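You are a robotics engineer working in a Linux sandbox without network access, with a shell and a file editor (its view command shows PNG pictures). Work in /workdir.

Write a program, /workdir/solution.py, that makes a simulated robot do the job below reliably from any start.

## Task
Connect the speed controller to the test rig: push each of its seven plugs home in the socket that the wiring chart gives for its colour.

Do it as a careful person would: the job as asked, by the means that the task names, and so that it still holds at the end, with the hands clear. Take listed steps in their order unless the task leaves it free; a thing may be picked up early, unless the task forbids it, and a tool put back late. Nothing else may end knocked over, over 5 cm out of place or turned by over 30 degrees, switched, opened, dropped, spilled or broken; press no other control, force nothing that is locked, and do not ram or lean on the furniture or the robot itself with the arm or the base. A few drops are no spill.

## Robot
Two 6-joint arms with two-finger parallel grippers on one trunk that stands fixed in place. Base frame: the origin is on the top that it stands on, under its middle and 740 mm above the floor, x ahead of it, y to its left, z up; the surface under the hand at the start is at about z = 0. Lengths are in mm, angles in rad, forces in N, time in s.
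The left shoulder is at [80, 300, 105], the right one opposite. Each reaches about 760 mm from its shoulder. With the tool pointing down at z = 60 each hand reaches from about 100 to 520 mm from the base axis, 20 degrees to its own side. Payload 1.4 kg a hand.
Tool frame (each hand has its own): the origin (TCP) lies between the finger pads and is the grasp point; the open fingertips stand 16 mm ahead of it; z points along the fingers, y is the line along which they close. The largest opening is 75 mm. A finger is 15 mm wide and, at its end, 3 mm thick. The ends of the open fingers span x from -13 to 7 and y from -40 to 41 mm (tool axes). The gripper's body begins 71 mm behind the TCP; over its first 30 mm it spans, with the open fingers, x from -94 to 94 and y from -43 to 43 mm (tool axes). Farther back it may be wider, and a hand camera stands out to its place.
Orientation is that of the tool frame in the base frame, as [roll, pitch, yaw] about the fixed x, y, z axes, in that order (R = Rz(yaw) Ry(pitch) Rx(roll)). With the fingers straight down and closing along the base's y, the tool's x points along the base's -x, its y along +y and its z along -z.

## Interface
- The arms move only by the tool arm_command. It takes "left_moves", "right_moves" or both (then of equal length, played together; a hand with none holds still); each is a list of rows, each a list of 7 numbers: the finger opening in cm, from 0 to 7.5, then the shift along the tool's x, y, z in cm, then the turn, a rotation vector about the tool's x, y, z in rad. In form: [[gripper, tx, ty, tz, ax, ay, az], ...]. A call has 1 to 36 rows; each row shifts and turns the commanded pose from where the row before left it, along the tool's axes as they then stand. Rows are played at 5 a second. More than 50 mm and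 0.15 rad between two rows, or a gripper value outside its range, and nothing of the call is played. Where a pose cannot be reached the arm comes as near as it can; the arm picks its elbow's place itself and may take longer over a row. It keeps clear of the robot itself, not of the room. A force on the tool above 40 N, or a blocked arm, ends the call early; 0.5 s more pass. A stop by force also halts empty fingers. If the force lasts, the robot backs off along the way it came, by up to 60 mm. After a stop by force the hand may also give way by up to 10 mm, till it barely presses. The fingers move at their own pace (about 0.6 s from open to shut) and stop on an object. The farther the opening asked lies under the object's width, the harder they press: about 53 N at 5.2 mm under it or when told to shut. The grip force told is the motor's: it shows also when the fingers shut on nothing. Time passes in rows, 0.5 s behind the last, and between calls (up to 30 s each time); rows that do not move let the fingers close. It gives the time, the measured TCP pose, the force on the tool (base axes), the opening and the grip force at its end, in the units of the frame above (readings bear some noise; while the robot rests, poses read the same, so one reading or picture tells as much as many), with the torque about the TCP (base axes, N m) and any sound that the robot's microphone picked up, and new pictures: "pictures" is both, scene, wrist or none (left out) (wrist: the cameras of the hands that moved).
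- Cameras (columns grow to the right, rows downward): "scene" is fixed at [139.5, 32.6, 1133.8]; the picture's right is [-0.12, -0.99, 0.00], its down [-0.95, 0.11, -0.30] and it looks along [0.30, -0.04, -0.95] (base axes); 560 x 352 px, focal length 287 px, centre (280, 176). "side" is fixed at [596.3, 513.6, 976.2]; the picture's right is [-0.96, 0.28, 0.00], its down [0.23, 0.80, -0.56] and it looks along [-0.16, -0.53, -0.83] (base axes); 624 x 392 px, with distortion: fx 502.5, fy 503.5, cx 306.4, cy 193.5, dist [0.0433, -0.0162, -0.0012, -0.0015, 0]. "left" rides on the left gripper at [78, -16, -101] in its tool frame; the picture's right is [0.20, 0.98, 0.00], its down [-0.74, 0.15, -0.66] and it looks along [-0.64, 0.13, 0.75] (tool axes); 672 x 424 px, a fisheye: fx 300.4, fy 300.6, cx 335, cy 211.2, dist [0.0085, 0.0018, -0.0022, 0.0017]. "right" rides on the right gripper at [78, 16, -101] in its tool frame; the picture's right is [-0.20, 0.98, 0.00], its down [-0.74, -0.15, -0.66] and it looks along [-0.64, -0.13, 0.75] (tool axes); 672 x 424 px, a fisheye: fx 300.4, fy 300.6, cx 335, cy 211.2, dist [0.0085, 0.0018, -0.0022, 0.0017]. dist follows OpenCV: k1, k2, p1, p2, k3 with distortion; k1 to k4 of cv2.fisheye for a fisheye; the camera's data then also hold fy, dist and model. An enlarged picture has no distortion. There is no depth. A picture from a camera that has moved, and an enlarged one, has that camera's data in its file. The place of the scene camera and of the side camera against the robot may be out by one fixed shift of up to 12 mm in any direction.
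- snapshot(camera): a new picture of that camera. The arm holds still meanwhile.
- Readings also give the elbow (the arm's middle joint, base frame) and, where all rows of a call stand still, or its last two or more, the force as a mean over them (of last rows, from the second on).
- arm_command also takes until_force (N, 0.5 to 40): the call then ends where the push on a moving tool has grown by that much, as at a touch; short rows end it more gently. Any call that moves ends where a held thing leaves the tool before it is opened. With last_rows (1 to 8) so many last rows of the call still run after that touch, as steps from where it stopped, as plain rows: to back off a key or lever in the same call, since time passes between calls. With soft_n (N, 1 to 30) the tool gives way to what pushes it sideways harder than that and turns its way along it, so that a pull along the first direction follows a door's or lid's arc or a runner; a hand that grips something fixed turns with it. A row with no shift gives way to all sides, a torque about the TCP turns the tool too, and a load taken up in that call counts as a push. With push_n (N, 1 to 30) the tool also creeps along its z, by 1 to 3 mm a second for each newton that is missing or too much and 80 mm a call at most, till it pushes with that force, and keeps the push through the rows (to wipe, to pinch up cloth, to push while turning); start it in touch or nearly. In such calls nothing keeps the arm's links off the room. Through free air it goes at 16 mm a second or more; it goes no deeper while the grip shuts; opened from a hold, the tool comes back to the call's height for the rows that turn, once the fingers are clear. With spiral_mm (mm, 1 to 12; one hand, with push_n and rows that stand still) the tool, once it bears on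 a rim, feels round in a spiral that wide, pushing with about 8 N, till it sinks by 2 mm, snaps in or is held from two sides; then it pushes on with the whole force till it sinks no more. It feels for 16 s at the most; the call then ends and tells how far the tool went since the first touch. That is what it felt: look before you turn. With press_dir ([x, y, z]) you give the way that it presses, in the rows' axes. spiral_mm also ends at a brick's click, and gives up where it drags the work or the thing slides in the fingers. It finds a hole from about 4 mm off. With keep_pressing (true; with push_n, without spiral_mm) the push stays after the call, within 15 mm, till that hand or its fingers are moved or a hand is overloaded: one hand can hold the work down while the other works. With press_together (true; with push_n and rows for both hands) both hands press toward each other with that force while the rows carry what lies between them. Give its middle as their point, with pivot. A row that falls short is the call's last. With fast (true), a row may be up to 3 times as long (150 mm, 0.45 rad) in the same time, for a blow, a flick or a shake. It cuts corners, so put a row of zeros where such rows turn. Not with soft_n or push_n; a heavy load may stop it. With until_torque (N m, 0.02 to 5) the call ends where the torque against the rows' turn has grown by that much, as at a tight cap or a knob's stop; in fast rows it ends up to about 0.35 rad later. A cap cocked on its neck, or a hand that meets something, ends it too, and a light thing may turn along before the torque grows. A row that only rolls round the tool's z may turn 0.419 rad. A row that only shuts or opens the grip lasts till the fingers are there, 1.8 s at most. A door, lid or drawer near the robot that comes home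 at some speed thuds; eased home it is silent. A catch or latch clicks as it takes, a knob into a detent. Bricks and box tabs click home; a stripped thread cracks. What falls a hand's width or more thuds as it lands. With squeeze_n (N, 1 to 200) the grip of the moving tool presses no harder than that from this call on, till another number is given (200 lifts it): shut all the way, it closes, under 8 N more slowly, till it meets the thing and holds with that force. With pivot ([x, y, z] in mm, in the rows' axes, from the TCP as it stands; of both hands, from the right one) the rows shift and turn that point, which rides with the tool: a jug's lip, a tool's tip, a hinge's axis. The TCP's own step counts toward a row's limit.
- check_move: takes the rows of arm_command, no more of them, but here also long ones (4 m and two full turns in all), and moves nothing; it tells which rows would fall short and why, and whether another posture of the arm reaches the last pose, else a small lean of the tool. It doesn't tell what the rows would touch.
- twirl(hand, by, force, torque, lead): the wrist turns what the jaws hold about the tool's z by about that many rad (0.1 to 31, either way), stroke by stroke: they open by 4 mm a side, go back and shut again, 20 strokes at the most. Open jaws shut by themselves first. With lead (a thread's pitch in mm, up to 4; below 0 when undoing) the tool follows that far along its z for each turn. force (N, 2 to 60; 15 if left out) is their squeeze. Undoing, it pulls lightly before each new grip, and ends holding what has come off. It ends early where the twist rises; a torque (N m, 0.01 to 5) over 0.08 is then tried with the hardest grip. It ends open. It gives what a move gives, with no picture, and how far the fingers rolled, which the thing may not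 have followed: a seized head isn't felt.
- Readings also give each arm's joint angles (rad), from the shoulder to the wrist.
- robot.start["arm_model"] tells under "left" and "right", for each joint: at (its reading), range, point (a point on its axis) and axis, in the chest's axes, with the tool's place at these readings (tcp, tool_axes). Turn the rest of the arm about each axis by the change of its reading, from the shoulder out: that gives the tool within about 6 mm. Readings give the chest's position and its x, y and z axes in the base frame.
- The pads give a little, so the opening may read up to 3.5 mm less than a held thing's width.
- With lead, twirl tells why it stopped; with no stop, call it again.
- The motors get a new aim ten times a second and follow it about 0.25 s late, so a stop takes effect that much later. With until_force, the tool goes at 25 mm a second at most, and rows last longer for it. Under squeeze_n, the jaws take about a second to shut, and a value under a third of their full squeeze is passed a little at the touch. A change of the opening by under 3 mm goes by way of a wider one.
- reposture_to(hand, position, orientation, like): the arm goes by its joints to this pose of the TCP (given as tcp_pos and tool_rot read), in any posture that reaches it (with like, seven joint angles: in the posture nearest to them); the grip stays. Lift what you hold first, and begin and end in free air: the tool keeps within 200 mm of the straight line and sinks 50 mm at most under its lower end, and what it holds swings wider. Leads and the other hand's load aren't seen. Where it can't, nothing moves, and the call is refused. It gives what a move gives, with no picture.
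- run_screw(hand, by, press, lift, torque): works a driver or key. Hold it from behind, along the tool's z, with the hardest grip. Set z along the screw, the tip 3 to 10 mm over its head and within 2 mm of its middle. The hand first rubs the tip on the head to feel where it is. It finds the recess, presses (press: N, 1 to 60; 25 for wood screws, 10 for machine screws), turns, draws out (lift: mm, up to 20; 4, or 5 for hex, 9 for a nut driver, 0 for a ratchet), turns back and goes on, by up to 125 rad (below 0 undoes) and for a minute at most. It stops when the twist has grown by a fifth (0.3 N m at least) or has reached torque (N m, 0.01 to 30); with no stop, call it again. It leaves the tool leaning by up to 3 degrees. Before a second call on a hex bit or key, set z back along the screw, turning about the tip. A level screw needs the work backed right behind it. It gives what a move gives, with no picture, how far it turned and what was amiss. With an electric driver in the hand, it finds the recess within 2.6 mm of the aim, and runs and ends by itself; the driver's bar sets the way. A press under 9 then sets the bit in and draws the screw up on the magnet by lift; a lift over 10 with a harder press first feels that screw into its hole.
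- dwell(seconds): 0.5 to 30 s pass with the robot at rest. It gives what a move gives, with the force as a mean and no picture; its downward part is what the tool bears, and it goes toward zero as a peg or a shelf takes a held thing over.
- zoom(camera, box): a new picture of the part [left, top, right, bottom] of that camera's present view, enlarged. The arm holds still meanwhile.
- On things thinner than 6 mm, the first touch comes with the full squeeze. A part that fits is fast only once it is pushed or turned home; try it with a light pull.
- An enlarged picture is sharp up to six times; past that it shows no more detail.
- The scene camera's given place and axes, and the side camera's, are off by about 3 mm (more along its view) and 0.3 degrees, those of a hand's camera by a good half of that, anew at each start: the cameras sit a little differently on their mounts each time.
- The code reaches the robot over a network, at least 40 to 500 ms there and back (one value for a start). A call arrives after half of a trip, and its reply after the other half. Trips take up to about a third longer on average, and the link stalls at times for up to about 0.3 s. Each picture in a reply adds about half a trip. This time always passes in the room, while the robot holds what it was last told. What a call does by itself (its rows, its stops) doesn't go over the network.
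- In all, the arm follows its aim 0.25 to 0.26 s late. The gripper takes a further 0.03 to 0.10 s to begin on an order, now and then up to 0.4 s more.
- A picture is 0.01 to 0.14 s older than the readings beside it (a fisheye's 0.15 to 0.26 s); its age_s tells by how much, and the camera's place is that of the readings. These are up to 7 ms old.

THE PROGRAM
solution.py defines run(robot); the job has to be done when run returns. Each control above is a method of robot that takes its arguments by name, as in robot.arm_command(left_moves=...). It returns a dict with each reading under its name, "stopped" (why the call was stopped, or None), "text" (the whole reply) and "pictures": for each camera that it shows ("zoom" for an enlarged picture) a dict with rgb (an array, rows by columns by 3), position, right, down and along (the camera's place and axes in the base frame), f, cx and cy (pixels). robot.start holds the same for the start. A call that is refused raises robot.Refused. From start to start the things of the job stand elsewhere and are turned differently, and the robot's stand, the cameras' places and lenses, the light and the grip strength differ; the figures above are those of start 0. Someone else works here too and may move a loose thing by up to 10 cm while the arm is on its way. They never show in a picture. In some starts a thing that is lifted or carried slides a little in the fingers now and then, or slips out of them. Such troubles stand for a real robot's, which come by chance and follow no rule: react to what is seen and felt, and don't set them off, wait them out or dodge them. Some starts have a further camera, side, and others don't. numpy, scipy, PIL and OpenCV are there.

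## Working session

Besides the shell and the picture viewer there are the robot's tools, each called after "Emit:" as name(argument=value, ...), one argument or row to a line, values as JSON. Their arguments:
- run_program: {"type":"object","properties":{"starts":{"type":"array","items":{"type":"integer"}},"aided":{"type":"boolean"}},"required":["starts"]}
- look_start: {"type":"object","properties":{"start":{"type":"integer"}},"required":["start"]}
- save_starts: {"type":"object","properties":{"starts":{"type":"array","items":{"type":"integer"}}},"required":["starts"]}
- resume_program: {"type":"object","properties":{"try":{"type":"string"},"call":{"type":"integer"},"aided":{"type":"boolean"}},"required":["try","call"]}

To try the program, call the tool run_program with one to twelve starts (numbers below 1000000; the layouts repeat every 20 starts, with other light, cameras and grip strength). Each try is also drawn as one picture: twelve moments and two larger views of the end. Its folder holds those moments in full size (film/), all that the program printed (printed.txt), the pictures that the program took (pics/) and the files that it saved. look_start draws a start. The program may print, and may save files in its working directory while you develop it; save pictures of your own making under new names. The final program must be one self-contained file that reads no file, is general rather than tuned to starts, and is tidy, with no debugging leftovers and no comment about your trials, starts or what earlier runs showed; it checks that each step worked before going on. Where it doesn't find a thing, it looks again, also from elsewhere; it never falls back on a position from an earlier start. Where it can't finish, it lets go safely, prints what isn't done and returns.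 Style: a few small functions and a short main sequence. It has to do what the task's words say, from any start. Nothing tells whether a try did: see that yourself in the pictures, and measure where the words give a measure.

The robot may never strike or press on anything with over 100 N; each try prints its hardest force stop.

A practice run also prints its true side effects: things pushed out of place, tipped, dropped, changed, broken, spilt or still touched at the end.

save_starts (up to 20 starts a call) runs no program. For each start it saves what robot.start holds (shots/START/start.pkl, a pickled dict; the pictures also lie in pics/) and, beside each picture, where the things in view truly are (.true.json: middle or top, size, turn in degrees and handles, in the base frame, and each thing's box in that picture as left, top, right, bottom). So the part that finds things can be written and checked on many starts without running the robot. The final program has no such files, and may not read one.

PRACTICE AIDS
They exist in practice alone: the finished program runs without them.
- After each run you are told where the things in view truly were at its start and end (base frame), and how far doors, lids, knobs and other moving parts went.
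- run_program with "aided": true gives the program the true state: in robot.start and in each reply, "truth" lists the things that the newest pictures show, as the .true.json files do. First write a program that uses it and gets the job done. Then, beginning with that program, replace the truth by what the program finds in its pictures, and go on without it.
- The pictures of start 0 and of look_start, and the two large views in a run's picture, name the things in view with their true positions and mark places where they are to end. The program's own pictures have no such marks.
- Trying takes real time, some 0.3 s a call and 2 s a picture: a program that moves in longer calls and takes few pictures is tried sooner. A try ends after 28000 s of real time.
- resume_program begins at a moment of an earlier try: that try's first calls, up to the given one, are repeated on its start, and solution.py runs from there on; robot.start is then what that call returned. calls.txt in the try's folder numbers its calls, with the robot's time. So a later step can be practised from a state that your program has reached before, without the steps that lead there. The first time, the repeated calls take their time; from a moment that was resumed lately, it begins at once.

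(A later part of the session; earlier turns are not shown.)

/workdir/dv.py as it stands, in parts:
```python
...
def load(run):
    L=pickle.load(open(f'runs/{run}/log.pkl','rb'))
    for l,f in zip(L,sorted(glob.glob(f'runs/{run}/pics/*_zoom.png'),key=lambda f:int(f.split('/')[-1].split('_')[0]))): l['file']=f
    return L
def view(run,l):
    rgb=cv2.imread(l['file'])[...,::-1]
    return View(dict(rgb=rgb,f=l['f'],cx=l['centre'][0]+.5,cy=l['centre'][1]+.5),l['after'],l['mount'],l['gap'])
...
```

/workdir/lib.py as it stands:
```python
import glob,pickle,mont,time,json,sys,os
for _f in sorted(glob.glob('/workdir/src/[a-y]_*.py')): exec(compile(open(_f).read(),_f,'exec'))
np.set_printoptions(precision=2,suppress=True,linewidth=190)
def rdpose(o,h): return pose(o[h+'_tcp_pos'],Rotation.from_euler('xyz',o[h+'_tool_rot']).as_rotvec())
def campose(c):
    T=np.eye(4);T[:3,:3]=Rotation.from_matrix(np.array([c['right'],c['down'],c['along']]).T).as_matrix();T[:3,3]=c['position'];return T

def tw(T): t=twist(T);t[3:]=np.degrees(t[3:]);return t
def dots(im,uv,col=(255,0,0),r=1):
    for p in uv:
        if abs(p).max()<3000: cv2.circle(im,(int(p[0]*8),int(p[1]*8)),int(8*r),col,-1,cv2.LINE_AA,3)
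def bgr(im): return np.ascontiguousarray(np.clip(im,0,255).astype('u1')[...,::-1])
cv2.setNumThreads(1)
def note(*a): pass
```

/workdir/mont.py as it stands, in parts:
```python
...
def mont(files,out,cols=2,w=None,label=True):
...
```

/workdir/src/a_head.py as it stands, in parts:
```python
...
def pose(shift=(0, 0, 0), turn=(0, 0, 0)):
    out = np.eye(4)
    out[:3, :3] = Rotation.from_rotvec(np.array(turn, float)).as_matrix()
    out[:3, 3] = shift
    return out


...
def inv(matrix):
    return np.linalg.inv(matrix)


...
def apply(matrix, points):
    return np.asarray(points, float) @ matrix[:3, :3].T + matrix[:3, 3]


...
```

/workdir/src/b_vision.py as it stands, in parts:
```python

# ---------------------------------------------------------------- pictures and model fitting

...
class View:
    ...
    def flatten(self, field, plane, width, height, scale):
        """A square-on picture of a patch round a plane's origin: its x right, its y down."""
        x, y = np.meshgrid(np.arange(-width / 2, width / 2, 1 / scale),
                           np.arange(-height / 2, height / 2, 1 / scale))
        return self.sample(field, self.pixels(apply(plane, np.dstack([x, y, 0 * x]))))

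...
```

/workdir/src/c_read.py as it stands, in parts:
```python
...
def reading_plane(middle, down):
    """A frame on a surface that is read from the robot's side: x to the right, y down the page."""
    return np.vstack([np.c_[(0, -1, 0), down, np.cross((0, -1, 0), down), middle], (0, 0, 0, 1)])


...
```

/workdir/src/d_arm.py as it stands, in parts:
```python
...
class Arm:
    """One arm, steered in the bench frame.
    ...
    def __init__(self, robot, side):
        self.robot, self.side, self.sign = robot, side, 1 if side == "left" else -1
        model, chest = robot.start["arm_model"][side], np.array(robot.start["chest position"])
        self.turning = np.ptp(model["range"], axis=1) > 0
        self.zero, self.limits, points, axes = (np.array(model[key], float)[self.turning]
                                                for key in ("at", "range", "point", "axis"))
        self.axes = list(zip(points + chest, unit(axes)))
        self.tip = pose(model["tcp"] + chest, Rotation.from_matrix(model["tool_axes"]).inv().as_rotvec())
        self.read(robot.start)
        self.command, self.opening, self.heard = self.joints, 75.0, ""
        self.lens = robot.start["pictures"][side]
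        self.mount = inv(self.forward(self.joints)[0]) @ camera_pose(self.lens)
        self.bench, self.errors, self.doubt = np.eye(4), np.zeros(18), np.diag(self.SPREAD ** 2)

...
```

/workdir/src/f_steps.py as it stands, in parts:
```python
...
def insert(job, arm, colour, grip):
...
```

View /workdir/runs/012_start27/film.png

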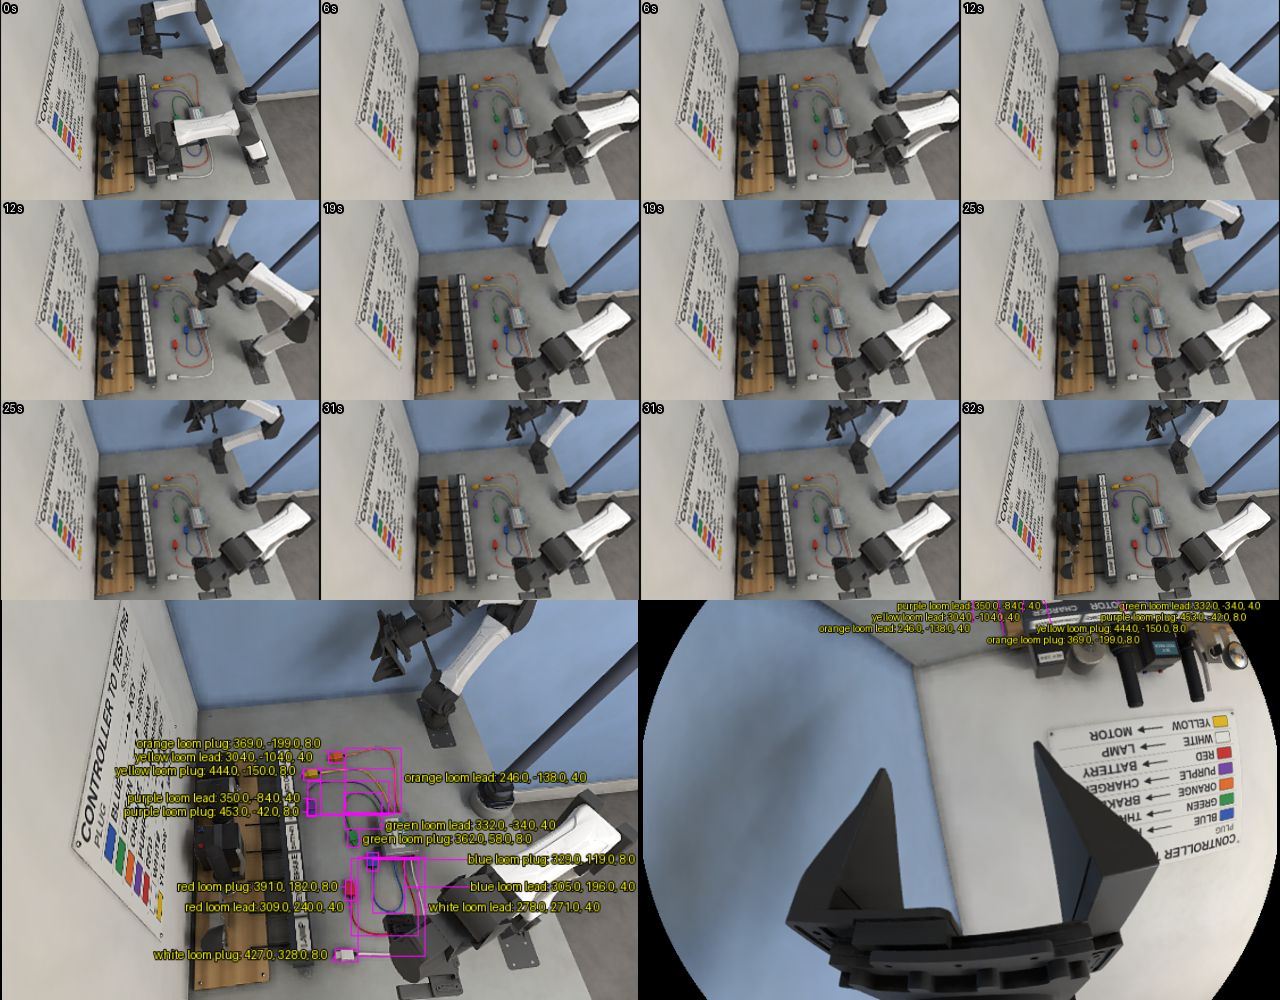

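```bash
cd /workdir && cat > t_wall.py <<'E'
from lib import *
ims=[]
for s in (0,7,6,5):
    st=pickle.load(open(f'shots/{s}/start.pkl','rb'))
    c=st['pictures']['scene'];T=campose(c)
    # top-down at z=0
    x,y=np.meshgrid(np.arange(800,-300,-2.),np.arange(700,-700,-2.),indexing='ij')
    P=apply(inv(T),np.dstack([x,y,0*x]));uv=(c['cx']-.5+c['f']*P[...,0]/P[...,2],c['cy']-.5+c['f']*P[...,1]/P[...,2])
    im=cv2.remap(c['rgb'],uv[0].astype('f'),uv[1].astype('f'),cv2.INTER_LINEAR)
    for yy in (-600,-500,-400,400,500,600): cv2.line(im,((700-yy)//2,0),((700-yy)//2,550),(255,255,0),1)
    cv2.putText(im,str(s),(5,25),0,1,(255,0,0),2)
    ims.append(bgr(im))
mont.mont(ims,'v/a.png',2,700)
st=pickle.load(open('shots/7/start.pkl','rb'))
print(st['arm_model']['right'])
class R: start=st
arm=Arm(R,'right')
def links(j):
    chain=np.eye(4);pts=[]
    for (p,a),ang in zip(arm.axes,j-arm.zero):
        pts.append(apply(chain,p));l=pose(p,a*ang);l[:3,3]-=l[:3,:3]@p;chain=chain@l
    return np.array(pts)
import dv
for run in ('012_start27','012_start28'):
    for l in dv.load(run):
        if l['side']=='right': print(l['n'],l['joints'],links(l['joints'])[2:4].round().tolist())
E
python t_wall.py; grep -n -B6 -A3 leant runs/012_start22/notes.txt | cut -c1-250
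```

```text
{'at': [0.00611, 0.45937, 0.0, 1.28177, 1.42855, 1.56818, 0.00524], 'range': [[-2.58309, 3.01942], [-1.53589, 2.05949], [0.0, 0.0], [0.03491, 3.05433], [-1.53589, 1.53589], [0.03491, 3.10669], [-2.05949, 2.05949]], 'point': [[60.0, -300.0, -40.9], [80.0, -299.9, 0.0], [80.0, -299.9, 0.0], [197.1, -299.1, 236.7], [448.7, -297.6, 254.3], [486.1, -297.4, 179.2], [445.6, -297.6, 145.0]], 'axis': [[0.0, 0.0, 1.0], [-0.006, 1.0, 0.0], [0.0, 0.0, 0.0], [-0.006, 1.0, 0.0], [-0.006, 1.0, 0.0], [-0.9996, -0.006, 0.0279], [-0.028, 0.0024, -0.9996]], 'slides': [False, False, False, False, False, False, False], 'tcp': [398.0, -297.3, 15.3], 'tool_axes': [[-0.9996, -0.0007, 0.028], [-0.0006, 1.0, 0.0024], [-0.028, 0.0024, -0.9996]]}
13 [-0.05 -0.14  1.94  1.35  1.57 -0.05] [[42.0, -299.0, 366.0], [294.0, -312.0, 370.0]]
15 [-0.22 -0.38  1.93  1.42  1.54 -0.22] [[-17.0, -283.0, 350.0], [221.0, -335.0, 415.0]]
17 [-0.27 -0.98  2.15  0.85  1.32 -0.12] [[-132.0, -246.0, 251.0], [62.0, -301.0, 402.0]]
19 [ 0.48 -0.83  2.08  0.93  1.96  0.26] [[-95.0, -380.0, 284.0], [95.0, -282.0, 418.0]]
21 [ 0.48 -0.82  2.06  0.94  1.99  0.3 ] [[-94.0, -380.0, 284.0], [94.0, -282.0, 421.0]]
23 [ 0.5  -0.8   2.04  0.96  2.01  0.32] [[-88.0, -381.0, 289.0], [99.0, -279.0, 424.0]]
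25 [ 0.5  -0.79  2.02  1.    2.06  0.39] [[-86.0, -380.0, 291.0], [99.0, -279.0, 429.0]]
13 [-0.03 -0.14  1.94  1.35  1.57 -0.04] [[42.0, -299.0, 366.0], [294.0, -307.0, 371.0]]
15 [-0.22 -0.38  1.93  1.41  1.54 -0.21] [[-15.0, -283.0, 351.0], [223.0, -336.0, 414.0]]
17 [-0.3  -0.98  2.16  0.85  1.3  -0.13] [[-131.0, -240.0, 251.0], [63.0, -301.0, 401.0]]
19 [ 0.41 -0.85  2.1   0.91  1.9   0.22] [[-104.0, -371.0, 279.0], [91.0, -286.0, 414.0]]
21 [ 0.41 -0.85  2.07  0.94  1.94  0.26] [[-104.0, -370.0, 279.0], [89.0, -287.0, 419.0]]
23 [ 0.42 -0.82  2.05  0.95  1.94  0.27] [[-97.0, -370.0, 286.0], [96.0, -284.0, 423.0]]
25 [ 0.42 -0.82  2.05  0.96  1.95  0.28] [[-97.0, -371.0, 286.0], [96.0, -284.0, 423.0]]
2- [-0.4  1.5  0.4]
3- [-0.7  1.4 -0.5]]
4-left rig share 1.00
5-    mount shift [[ 0.4 -2.1  3. ]
6- [ 4.6 -4.5 -8.7]
7- [ 0.1 -2.2  3.2]]
8:  *[17] 28s stopped in row 5 (right hand): the arm was blocked; the commanded pose is now the measured one the right forearm leant on something, up to 12 N
9-right rig share 0.19
10:  *[19] 30s stopped in row 2 (right hand): the arm was blocked (forearm on something outside); the commanded pose is now the measured one the right forearm leant on something, up to 13 N
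11-right rig share 0.21
12-right rig share 1.00
13-    rig [25] 1.00 [ 0.5  1.6  0.3  0.2  0.3 -0.2]
```

View /workdir/v/a.png

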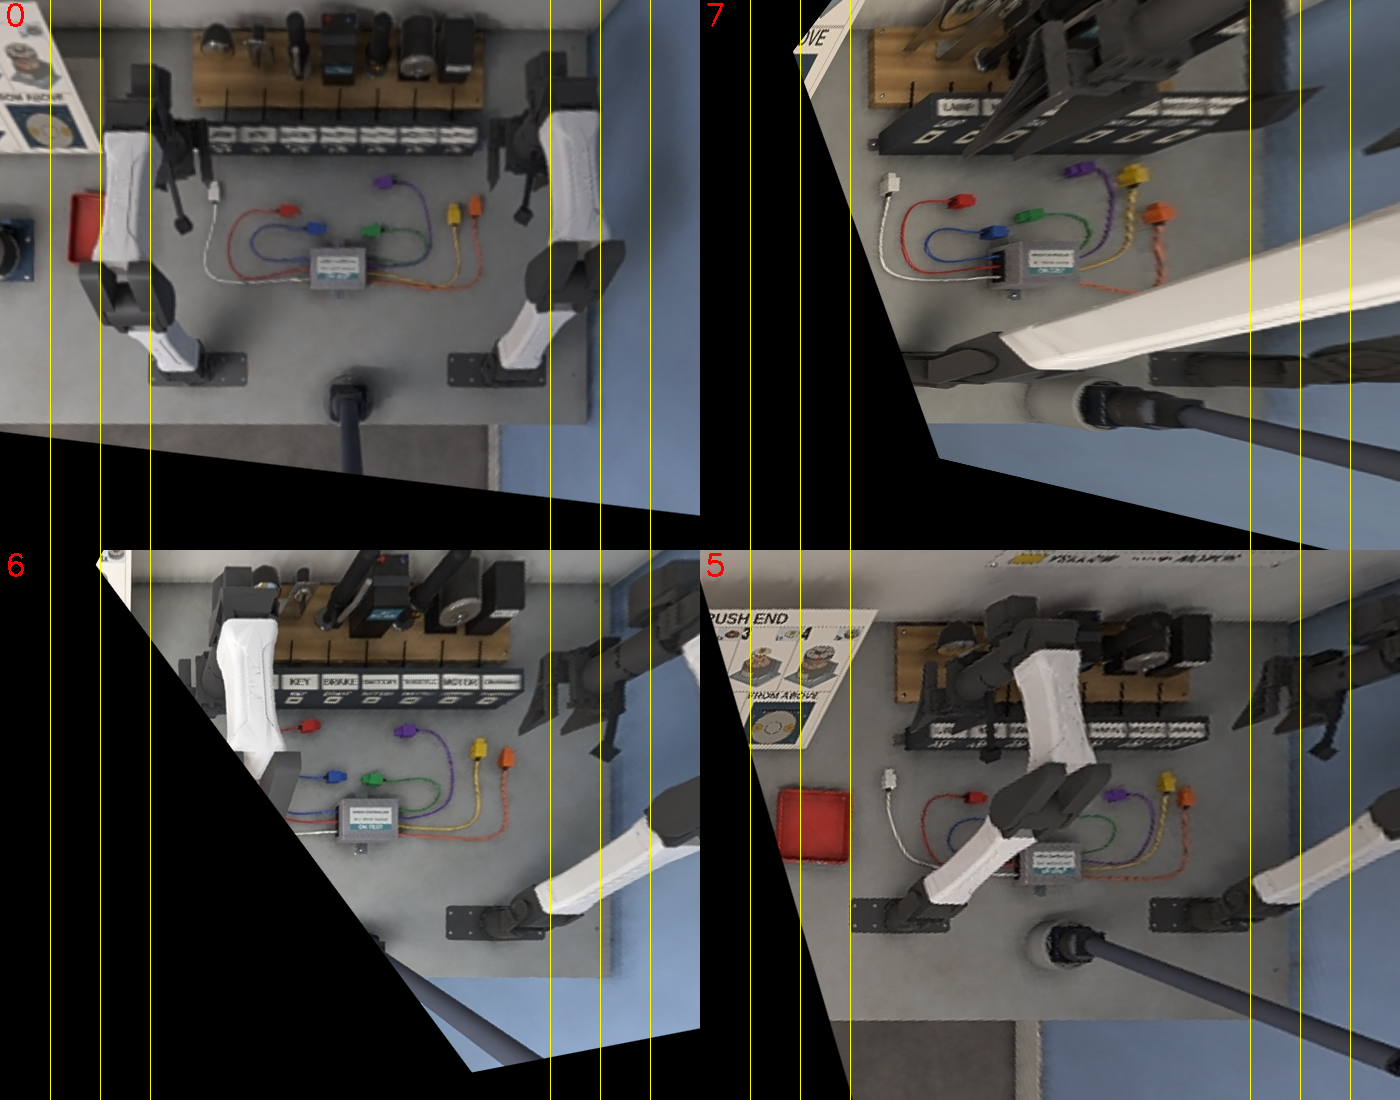

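```bash
cd /workdir && grep -v "rig \[" runs/012_start31/notes.txt | awk '/== yellow/,0' | grep -v "  see " | cut -c1-200 | head -70; grep check runs/012_start31/notes.txt
```

```text
== yellow subject yellow right blockers []
    plug [128] 0.61 [ 1.1  0.7  0.   0.2  0.7 -0.3] opening 36 lean 0.0
    closed 20.3 [-1.   0.1 -0.1  0.2 -0.2  0. ]
    carried [0.  0.2 0.6] gap 20.3
    in hand [137] 1.07/0.76 [-0.8 -0.2 -0.5  0.8] gap 20.3
    in hand [141] 1.11/0.94 [-2.  -0.  -0.1  1.4] gap 20.3
    tip [-14.2   0.3  -1.7]
    tip [-14.    0.6  -1.9]
    tip [-14.5   0.1  -2.1]
    tip [-14.6   0.4  -2. ]
    tip [-14.5   0.2  -1.3]
    press -10 (1, 2, 2) tip [-10.2   0.5   1.4] [-3.3 -0.8 -1.3] 
    press -6 (3, 4, 5, 6, 6) tip [-4.5 -0.3  0.6] [-6.1 -0.7 -2.1] 
  *[149] 267s  heard: snap
    press 0 (15.0, 15.0, 0) tip [ 0.1  0.5 -0. ] [1.6 1.5 0.3] heard: snap
    press 0.1 (-4.0, -4.0) tip [-2.   2.6 -0.5] [ 3.9 -1.1 -0.1] heard: snap
    press 0.1 (0, 0) tip [ 0.1  0.6 -0.1] [-0.8 -0.6  1.5] heard: snap
== purple subject purple right blockers []
    plug [158] 0.4 [  1.8  -2.8   1.3 -90.2   0.5   0.4] opening 36 lean -90.0
    closed 20.4 [-0.2  1.1  0.7 -0.2  0.3  0.3]
    carried [-1.6  6.2  1.3] gap 20.3
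    in hand [167] 0.79/0.73 [ 0.3 -0.2  0.6  0.7] gap 20.3
  *[168] 301s  heard: pop
    in hand [171] 0.81/0.72 [-0.7 -0.2  1.   0.2] gap 20.3
    tip [-12.3  -0.8  -0.8]
    tip [-13.1  -0.3  -0.6]
    tip [-13.   -0.7  -0.6]
    tip [-12.9   0.2  -0.7]
    tip [-13.1  -0.1  -1. ]
    press -10 (1, 2, 2) tip [-9.7  0.9  2.3] [-3.2 -0.5  0.7] 
    press -6 (3, 4, 5, 6, 6) tip [-8.2  0.   2.3] [-6.4  0.2  1.7] 
    press -18 (-4.0, 0, 0) tip [-15.5   1.2   0.4] [ 2.6  1.7 -0.2] 
    in hand [183] 0.80/0.76 [-1.2 -0.1  1.3  0.3] gap 20.3
    in hand [187] 0.82/0.91 [-1.7 -0.1  1.4  0.8] gap 20.3
    tip [-14.9   0.5   0.8]
    tip [-14.9   0.5   0.8]
    tip [-14.9   0.5   0.8]
    tip [-14.9   0.5   0.9]
    tip [-14.9   0.5   0.8]
    press -10 (1, 2, 2) tip [-9.1 -0.1 -0.3] [-3.4  0.  -0.2] 
    press -6 (3, 4, 5, 6, 6) tip [-3.6 -0.8  0.5] [-8.2 -0.1 -2.6] 
  *[195] 330s  heard: snap
    press 0 (15.0, 15.0, 0) tip [0.2 0.4 0. ] [2.9 0.9 0.4] heard: snap
    press 0.2 (-4.0, -4.0) tip [-1.   1.6 -1. ] [ 5.7  1.  -0.7] heard: snap
    press 0.2 (0, 0) tip [ 0.5 -0.2  0.3] [3.1 1.2 1.5] heard: snap
== white subject white left blockers []
    plug [205] 0.91 [ 1.1  0.3 -0.5 -0.5 -0.1 -0. ] opening 36 lean -0.0
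    closed 19.8 [-0.2  0.5 -0.4 -0.2  0.   0. ]
    carried [-0.1 -0.7  0.3] gap 19.8
    in hand [211] 1.10/0.72 [0.5 0.3 0.8 1. ] gap 19.8
    in hand [214] 1.09/0.76 [-0.3  0.2  1.   1.3] gap 19.8
    tip [-15.1   0.3  -1.6]
    tip [-14.9   0.1  -1.2]
    tip [-14.5  -0.7  -0.5]
    tip [-14.6  -0.7  -0.6]
    tip [-12.6  -0.6   1.1]
    press -10 (1, 2, 2) tip [-8.8  0.2  0.3] [-3.8 -0.1 -1.8] 
    press -6 (3, 4, 5, 6, 6) tip [-4.1  0.6  0.7] [-7.1  0.8  0.8] 
  *[222] 367s  heard: snap
    press 0 (15.0, 15.0, 0) tip [ 0.1  0.4 -0.3] [-0.3 -0.7  0.2] heard: snap
    press 0.1 (-4.0, -4.0) tip [-0.8 -0.6 -0.7] [ 3.9 -1.   0.6] heard: snap
    press 0.1 (0, 0) tip [ 0.3 -0.1 -0.1] [-1.1  0.3  1.1] heard: snap
== orange subject orange right blockers []
    spot [-120  -15    8] wish [-120.  -15.] room [[31.4 43.2 55.8 60.5]]
    plug [232] 0.71 [ 1.4 -0.9 -0.   0.1  0.4  0.8] opening 36 lean -0.0
    closed 20.0 [-0.4 -0.4 -1.  -0.2  0.2  0.1]
    carried [-0.7  0.3  0.2] gap 20.0
== orange subject orange left blockers []
    plug [246] 0.6 [ 2.   2.1 -0.4 -0.1  0.1 -1.4] opening 36 lean 0.0
    closed 20.3 [-0.4  1.1 -0.4 -0.3 -0.1  0.2]
  check purple 0.71/1.00 [-0.5  0.3  0. ]
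  check yellow 0.17/0.14 None
  check green 0.64/1.00 [-0.2  0.2  0. ]
  check red 0.77/0.96 [-0.5  0.8 -0. ]
  check orange 0.87/1.00 [-0.7 -0.2 -0. ]
  check blue 0.82/0.96 [-0.1  0.3  0. ]
  check white 0.99/1.00 [-0.2 -0.  -0. ]
```

```bash
cd /workdir && grep -E "^==|!!|check|\*\[" runs/012_start22/notes.txt | cut -c1-150; grep -E "see (yellow|orange)" runs/012_start22/notes.txt | head -40
```

```text
  *[17] 28s stopped in row 5 (right hand): the arm was blocked; the commanded pose is now the measured one the right forearm leant on something, up to
  *[19] 30s stopped in row 2 (right hand): the arm was blocked (forearm on something outside); the commanded pose is now the measured one the right fo
== green subject green right blockers []
  *[102] 242s  heard: snap
== purple subject purple right blockers []
  *[179] 441s  heard: snap
== white subject white left blockers []
  *[260] 630s  heard: snap
== blue subject red left blockers ['red']
== blue subject blue left blockers []
  *[418] 987s  heard: snap
== red subject red left blockers []
  *[499] 1162s  heard: snap
== orange subject orange right blockers []
!! orange the hand cannot get at it
== orange subject orange right blockers []
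!! orange the hand cannot get at it
== orange subject orange right blockers []
!! orange the hand cannot get at it
== orange subject orange right blockers []
!! orange the hand cannot get at it
== orange subject orange right blockers []
!! orange the hand cannot get at it
== orange subject orange right blockers []
== orange subject orange left blockers []
  *[957] 2167s  heard: snap
  check purple 0.63/1.00 [0.2 0.  0. ]
  check green 0.62/1.00 [-0.3  0.   0. ]
  check red 0.87/0.96 [-1.  -0.1 -0. ]
  check orange 0.99/1.00 [-0.2  0.2  0. ]
  check blue 0.79/1.00 [-0.4  0.1  0. ]
  check white 1.01/1.00 [-0.4 -0.1  0. ]
    see orange 0.59 [ -70.8 -293.3   10.6   89.9    6.6]
    see orange 0.57 [ -63.1 -293.6    8.    -0.1  170.4]
    see orange 0.61 [ -70.7 -293.2   10.6   89.9    6.5]
    see orange 0.53 [ -63.1 -293.8    8.    -0.1  169.9]
    see orange 0.5 [ -70.9 -293.1   10.6   89.8    7. ]
    see orange 0.59 [ -70.7 -293.3   10.6   89.9    6.7]
    see orange 0.51 [ -63.  -293.9    8.    -0.1  169.7]
    see orange 0.6 [ -70.6 -293.3   10.6   89.9    6.5]
    see orange 0.51 [ -70.8 -293.3   10.6   89.9    6.9]
    see orange 0.6 [ -70.6 -293.2   10.7   89.9    6.6]
    see orange 0.51 [ -63.1 -293.7    8.1   -0.1  170.2]
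    see orange 0.58 [ -70.6 -293.2   10.7   89.9    6.7]
    see orange 0.5 [ -63.  -293.5    8.    -0.1  171. ]
    see orange 0.58 [ -70.6 -293.3   10.6   89.9    6.6]
    see orange 0.54 [ -63.2 -293.8    8.    -0.1  170.5]
    see orange 0.57 [ -70.6 -293.2   10.6   89.9    6.6]
    see orange 0.58 [ -62.8 -293.8    8.    -0.1  170.1]
    see orange 0.6 [ -70.8 -293.2   10.6   89.9    6.3]
    see orange 0.55 [ -62.9 -293.8    8.    -0.1  170.2]
    see orange 0.56 [ -70.7 -293.3   10.6   89.9    6.9]
    see orange 0.54 [ -62.8 -293.7    8.1   -0.1  169.3]
    see orange 0.55 [ -70.8 -293.4   10.6   89.9    6.7]
    see orange 0.52 [ -62.8 -294.1    8.    -0.1  169.4]
    see orange 0.51 [ -69.7 -296.5    8.1   -0.    11. ]
    see orange 0.57 [ -70.6 -293.3   10.6   89.9    6.8]
    see orange 0.52 [-116.1  -16.6    8.1    0.1   48.3]
    see orange 0.56 [-119.1  -15.2   10.6   84.5   36.7]
    see orange 0.56 [-117.   -16.     8.     0.    45.9]
    see orange 0.52 [-116.   -16.6    8.1    0.1   48.4]
    see orange 0.52 [-117.8  -16.     8.    -0.    45.7]
    see orange 0.72 [-118.3  -15.1   10.6   84.6   36.6]
    see orange 0.53 [-116.4  -16.1    8.     0.    45.6]
    see orange 0.52 [-115.7  -16.1    8.1    0.    48.1]
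    see orange 0.58 [-117.1  -16.1    8.     0.    45.8]
```

```bash
cd /workdir && python dv.py 012_start31 3 520 127-172 && cp v/a.png v/b.png && python dv.py 012_start22 3 520 34-70
```

```text
(no output)
```

View /workdir/v/b.png

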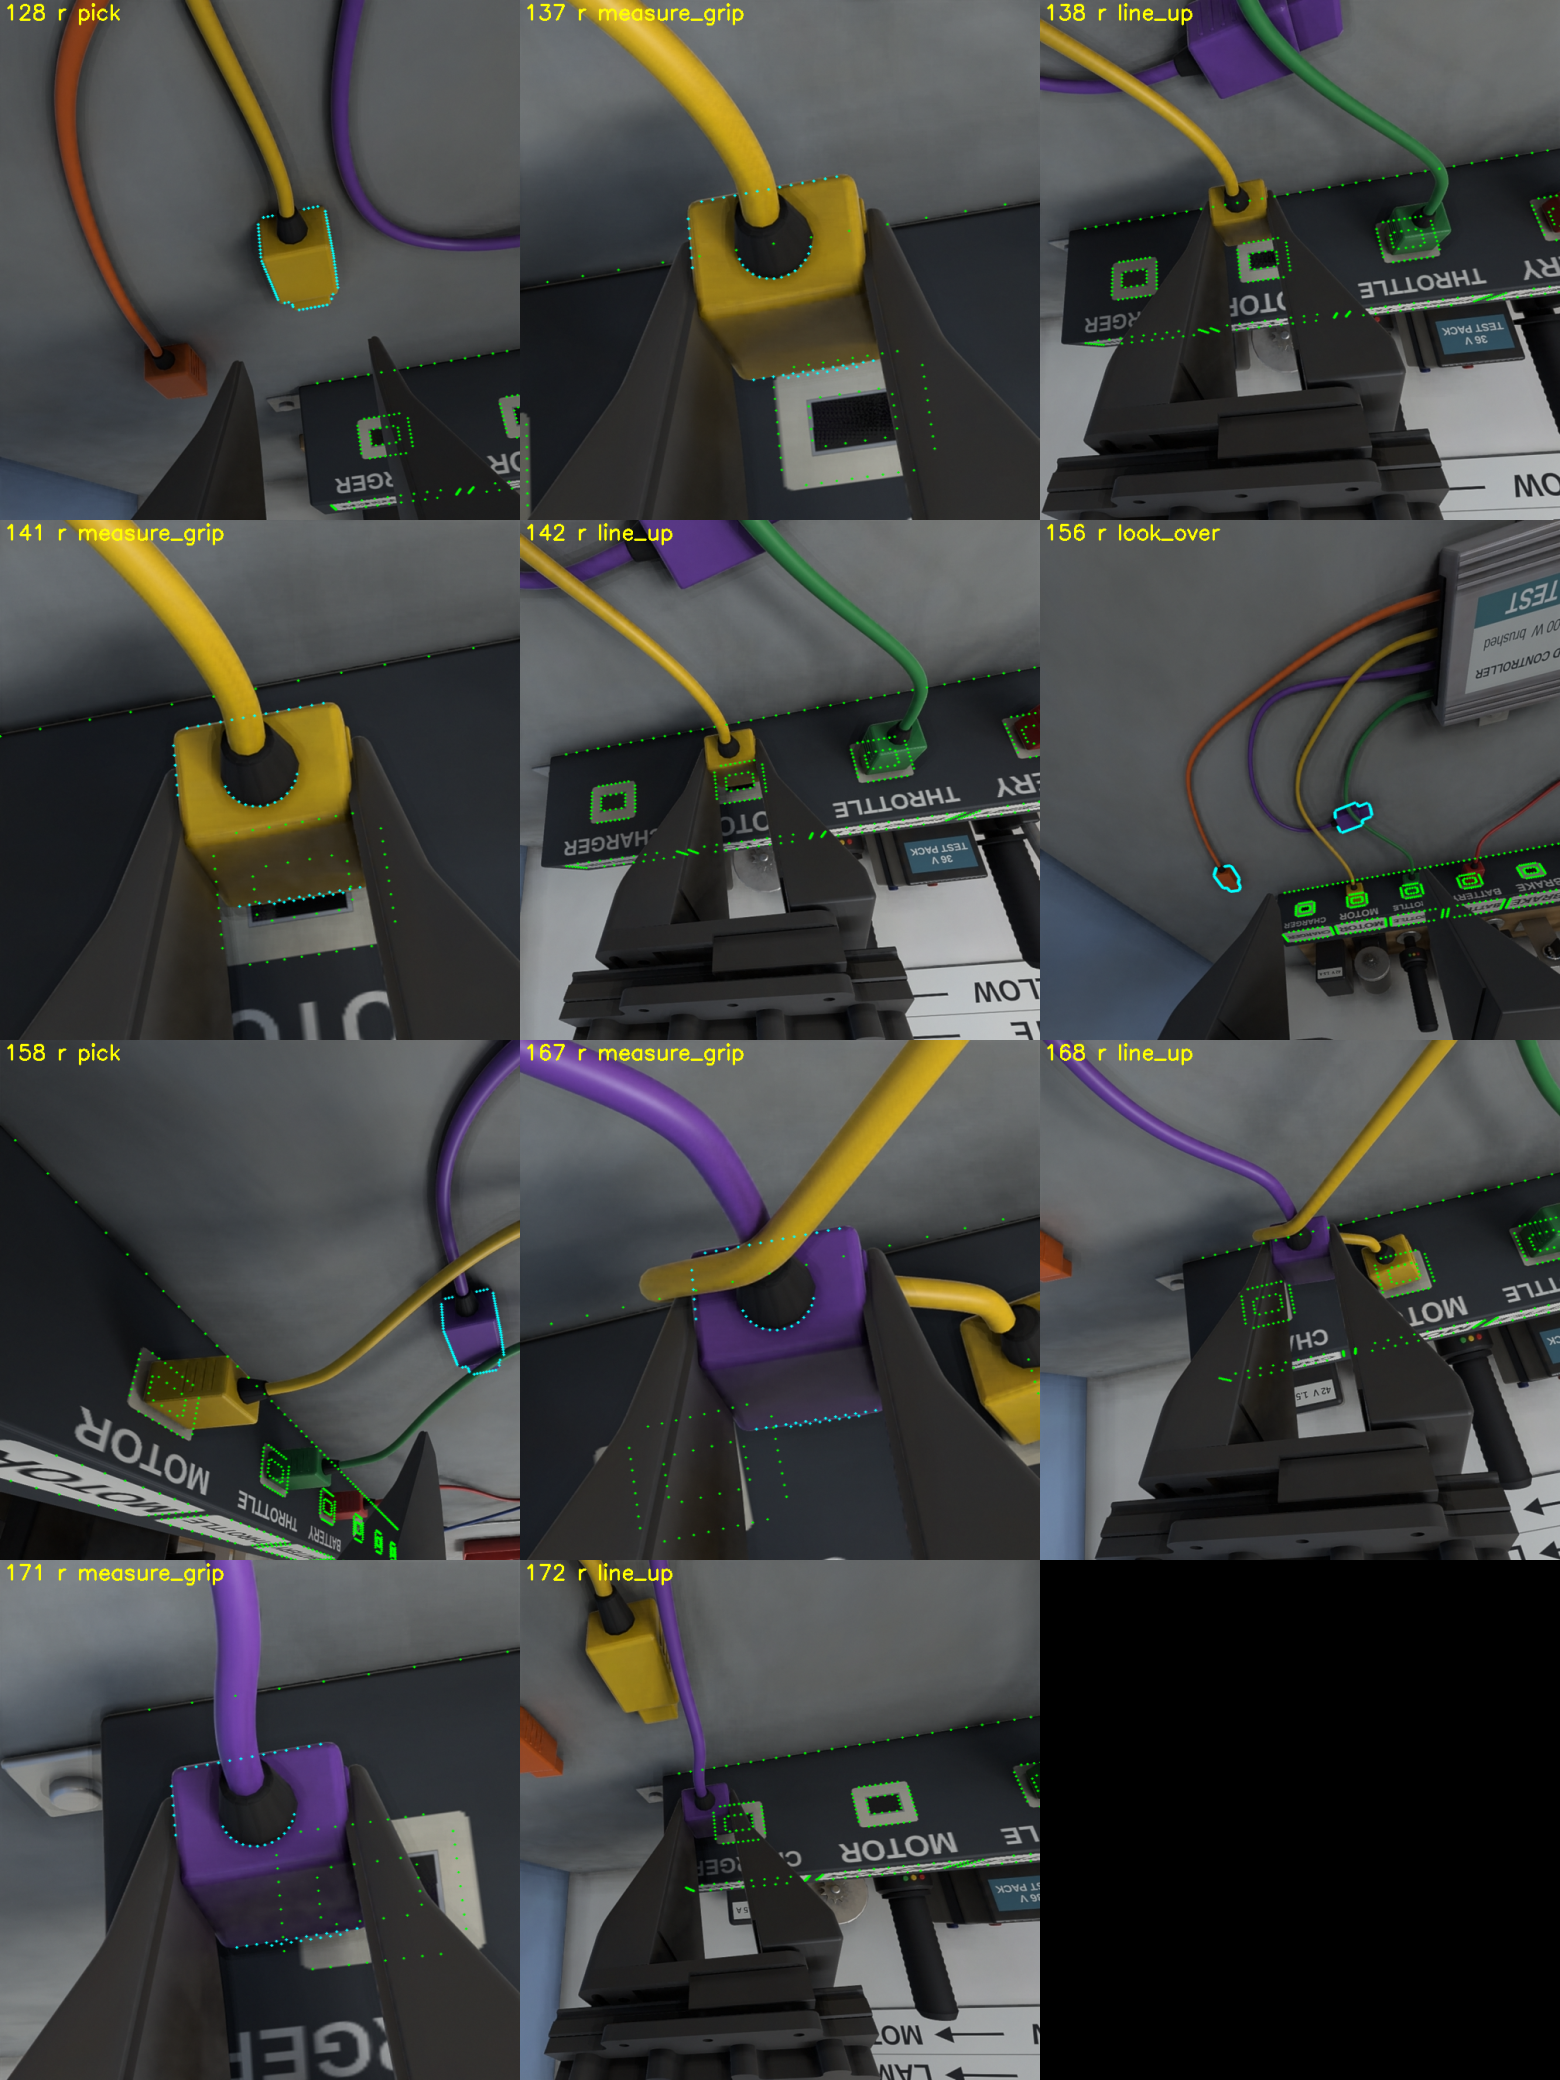

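View /workdir/v/a.png

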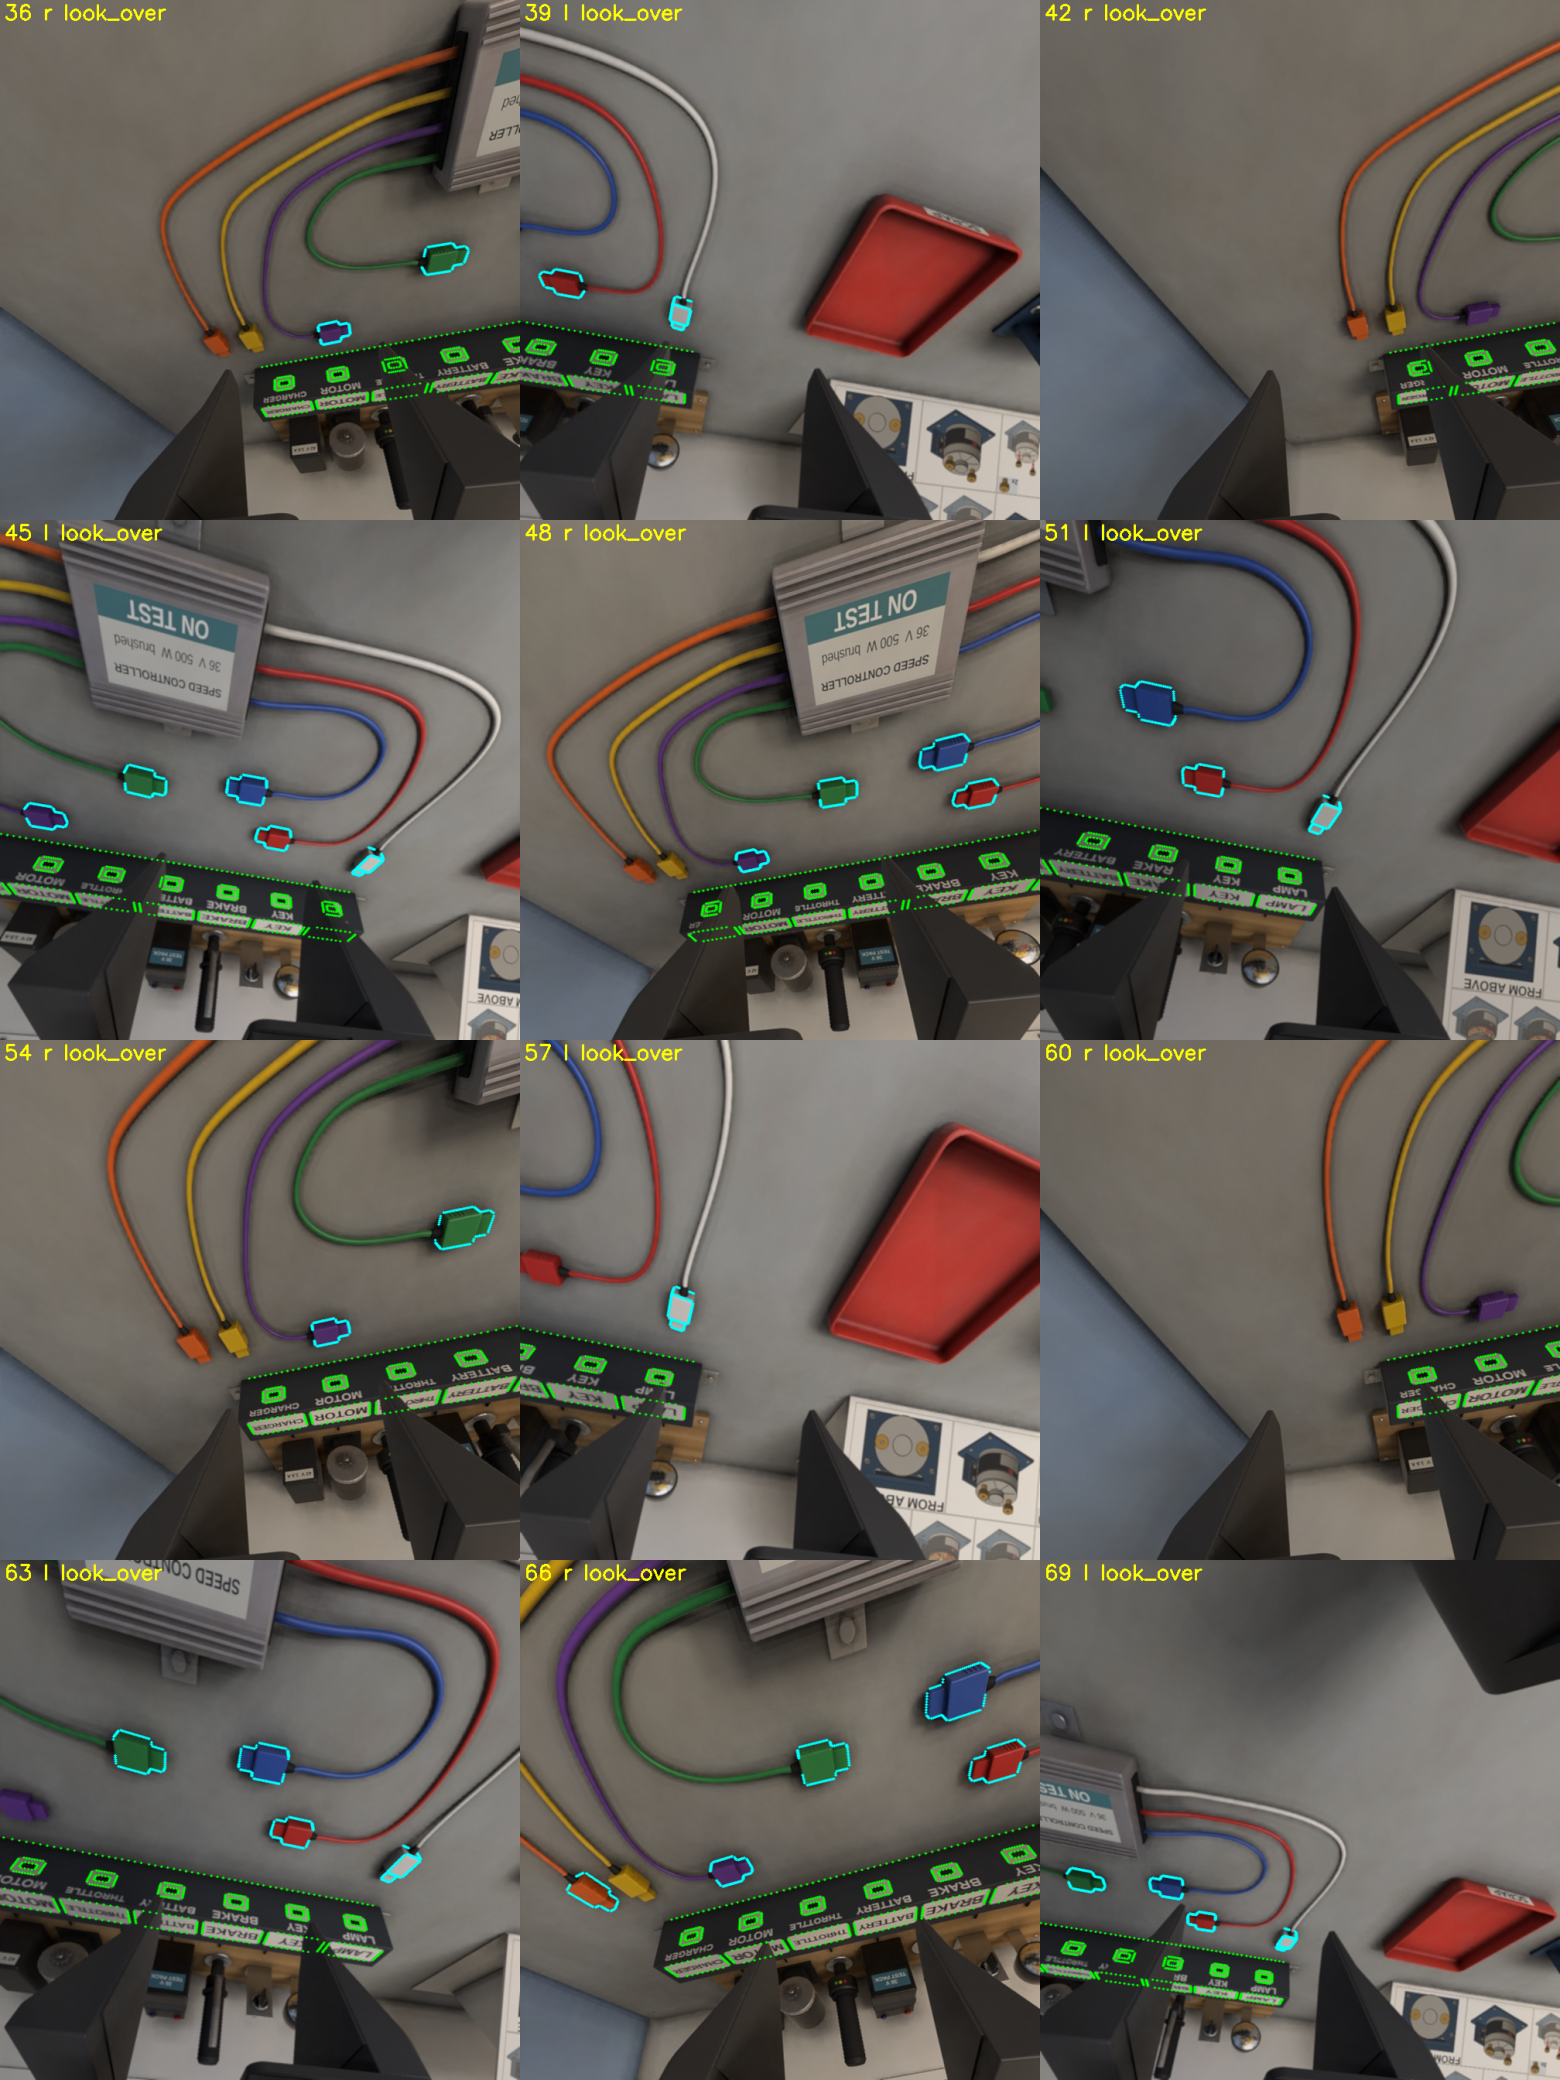

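```bash
cd /workdir && for r in runs/012_start*; do echo -n "$r: "; grep "^==" $r/notes.txt | awk '{printf "%s%s ", substr($2,1,1), ($2==$4? "":"(" substr($4,1,1) ")")}'; echo -n " | "; grep carried $r/notes.txt | python -c "
import sys,re,numpy as np
print([round(float(np.linalg.norm([float(x) for x in re.findall(r'-?\d+\.\d*',l)[:3]][:2])),1) for l in sys.stdin])"; done; cat runs/012_start32/printed.txt; python - <<'E'
import sys;sys.path.insert(0,'/workdir')
from lib import *
import dv
ims=[]
for s in (20,21,23,24,26,29,30,32):
    run=f'012_start{s}';L=[l for l in dv.load(run) if l['fn'][-1]=='look_over']
    # last right-hand look before the orange relay
    r=[l for l in L if l['side']=='right']
    l=r[-2];v=dv.view(run,l)
    im=v.flatten(v.rgb,inv(v.camera)@reading_plane((-110,-100,3),(-1,0,0)),560,300,1)
    ims.append(bgr(im*1.4))
mont.mont(ims,'v/a.png',3,520)
E
```

```text
runs/012_start20: p g r b y w o o  | [0.8, 0.4, 0.5, 0.5, 0.6, 0.4, 0.9, 2.1]
runs/012_start21: g b r w p(y) p y o  | [1.0, 0.5, 0.7, 0.4, 0.8, 0.3, 0.7, 2.4]
runs/012_start22: g p w b(r) b r o o o o o o o  | [0.8, 0.8, 0.5, 0.3, 0.2, 1.0, 0.8, 0.7]
runs/012_start23: r b y p g w o o  | [0.4, 0.8, 1.1, 2.2, 0.3, 0.6, 0.9, 1.0]
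runs/012_start24: g b r w p(y) p y(o) y o  | [1.6, 0.6, 0.4, 0.4, 1.7, 1.3, 1.7, 0.1, 1.8]
runs/012_start26: r b y p g w o  | [0.8, 0.7, 0.1, 0.4, 0.7, 0.6, 1.3]
runs/012_start27:  | []
runs/012_start28:  | []
runs/012_start29: g r b w p(y) p y o  | [1.0, 1.0, 1.2, 1.6, 1.1, 0.4, 0.7, 0.8]
runs/012_start30: g w b(r) b r p(y) p y o o  | [0.7, 0.7, 0.9, 2.4, 2.2, 1.6, 0.1, 0.2, 0.4, 0.6]
runs/012_start31: b g r y p w o o  | [1.3, 0.6, 1.4, 0.2, 6.4, 0.7, 0.8, 1.0]
runs/012_start32: r b y p g w o o  | [0.5, 0.6, 0.4, 2.1, 0.6, 0.4, 1.0, 0.7]
not done: set()
cpu 56 s, robot 459 s, calls 244, pictures 66
```

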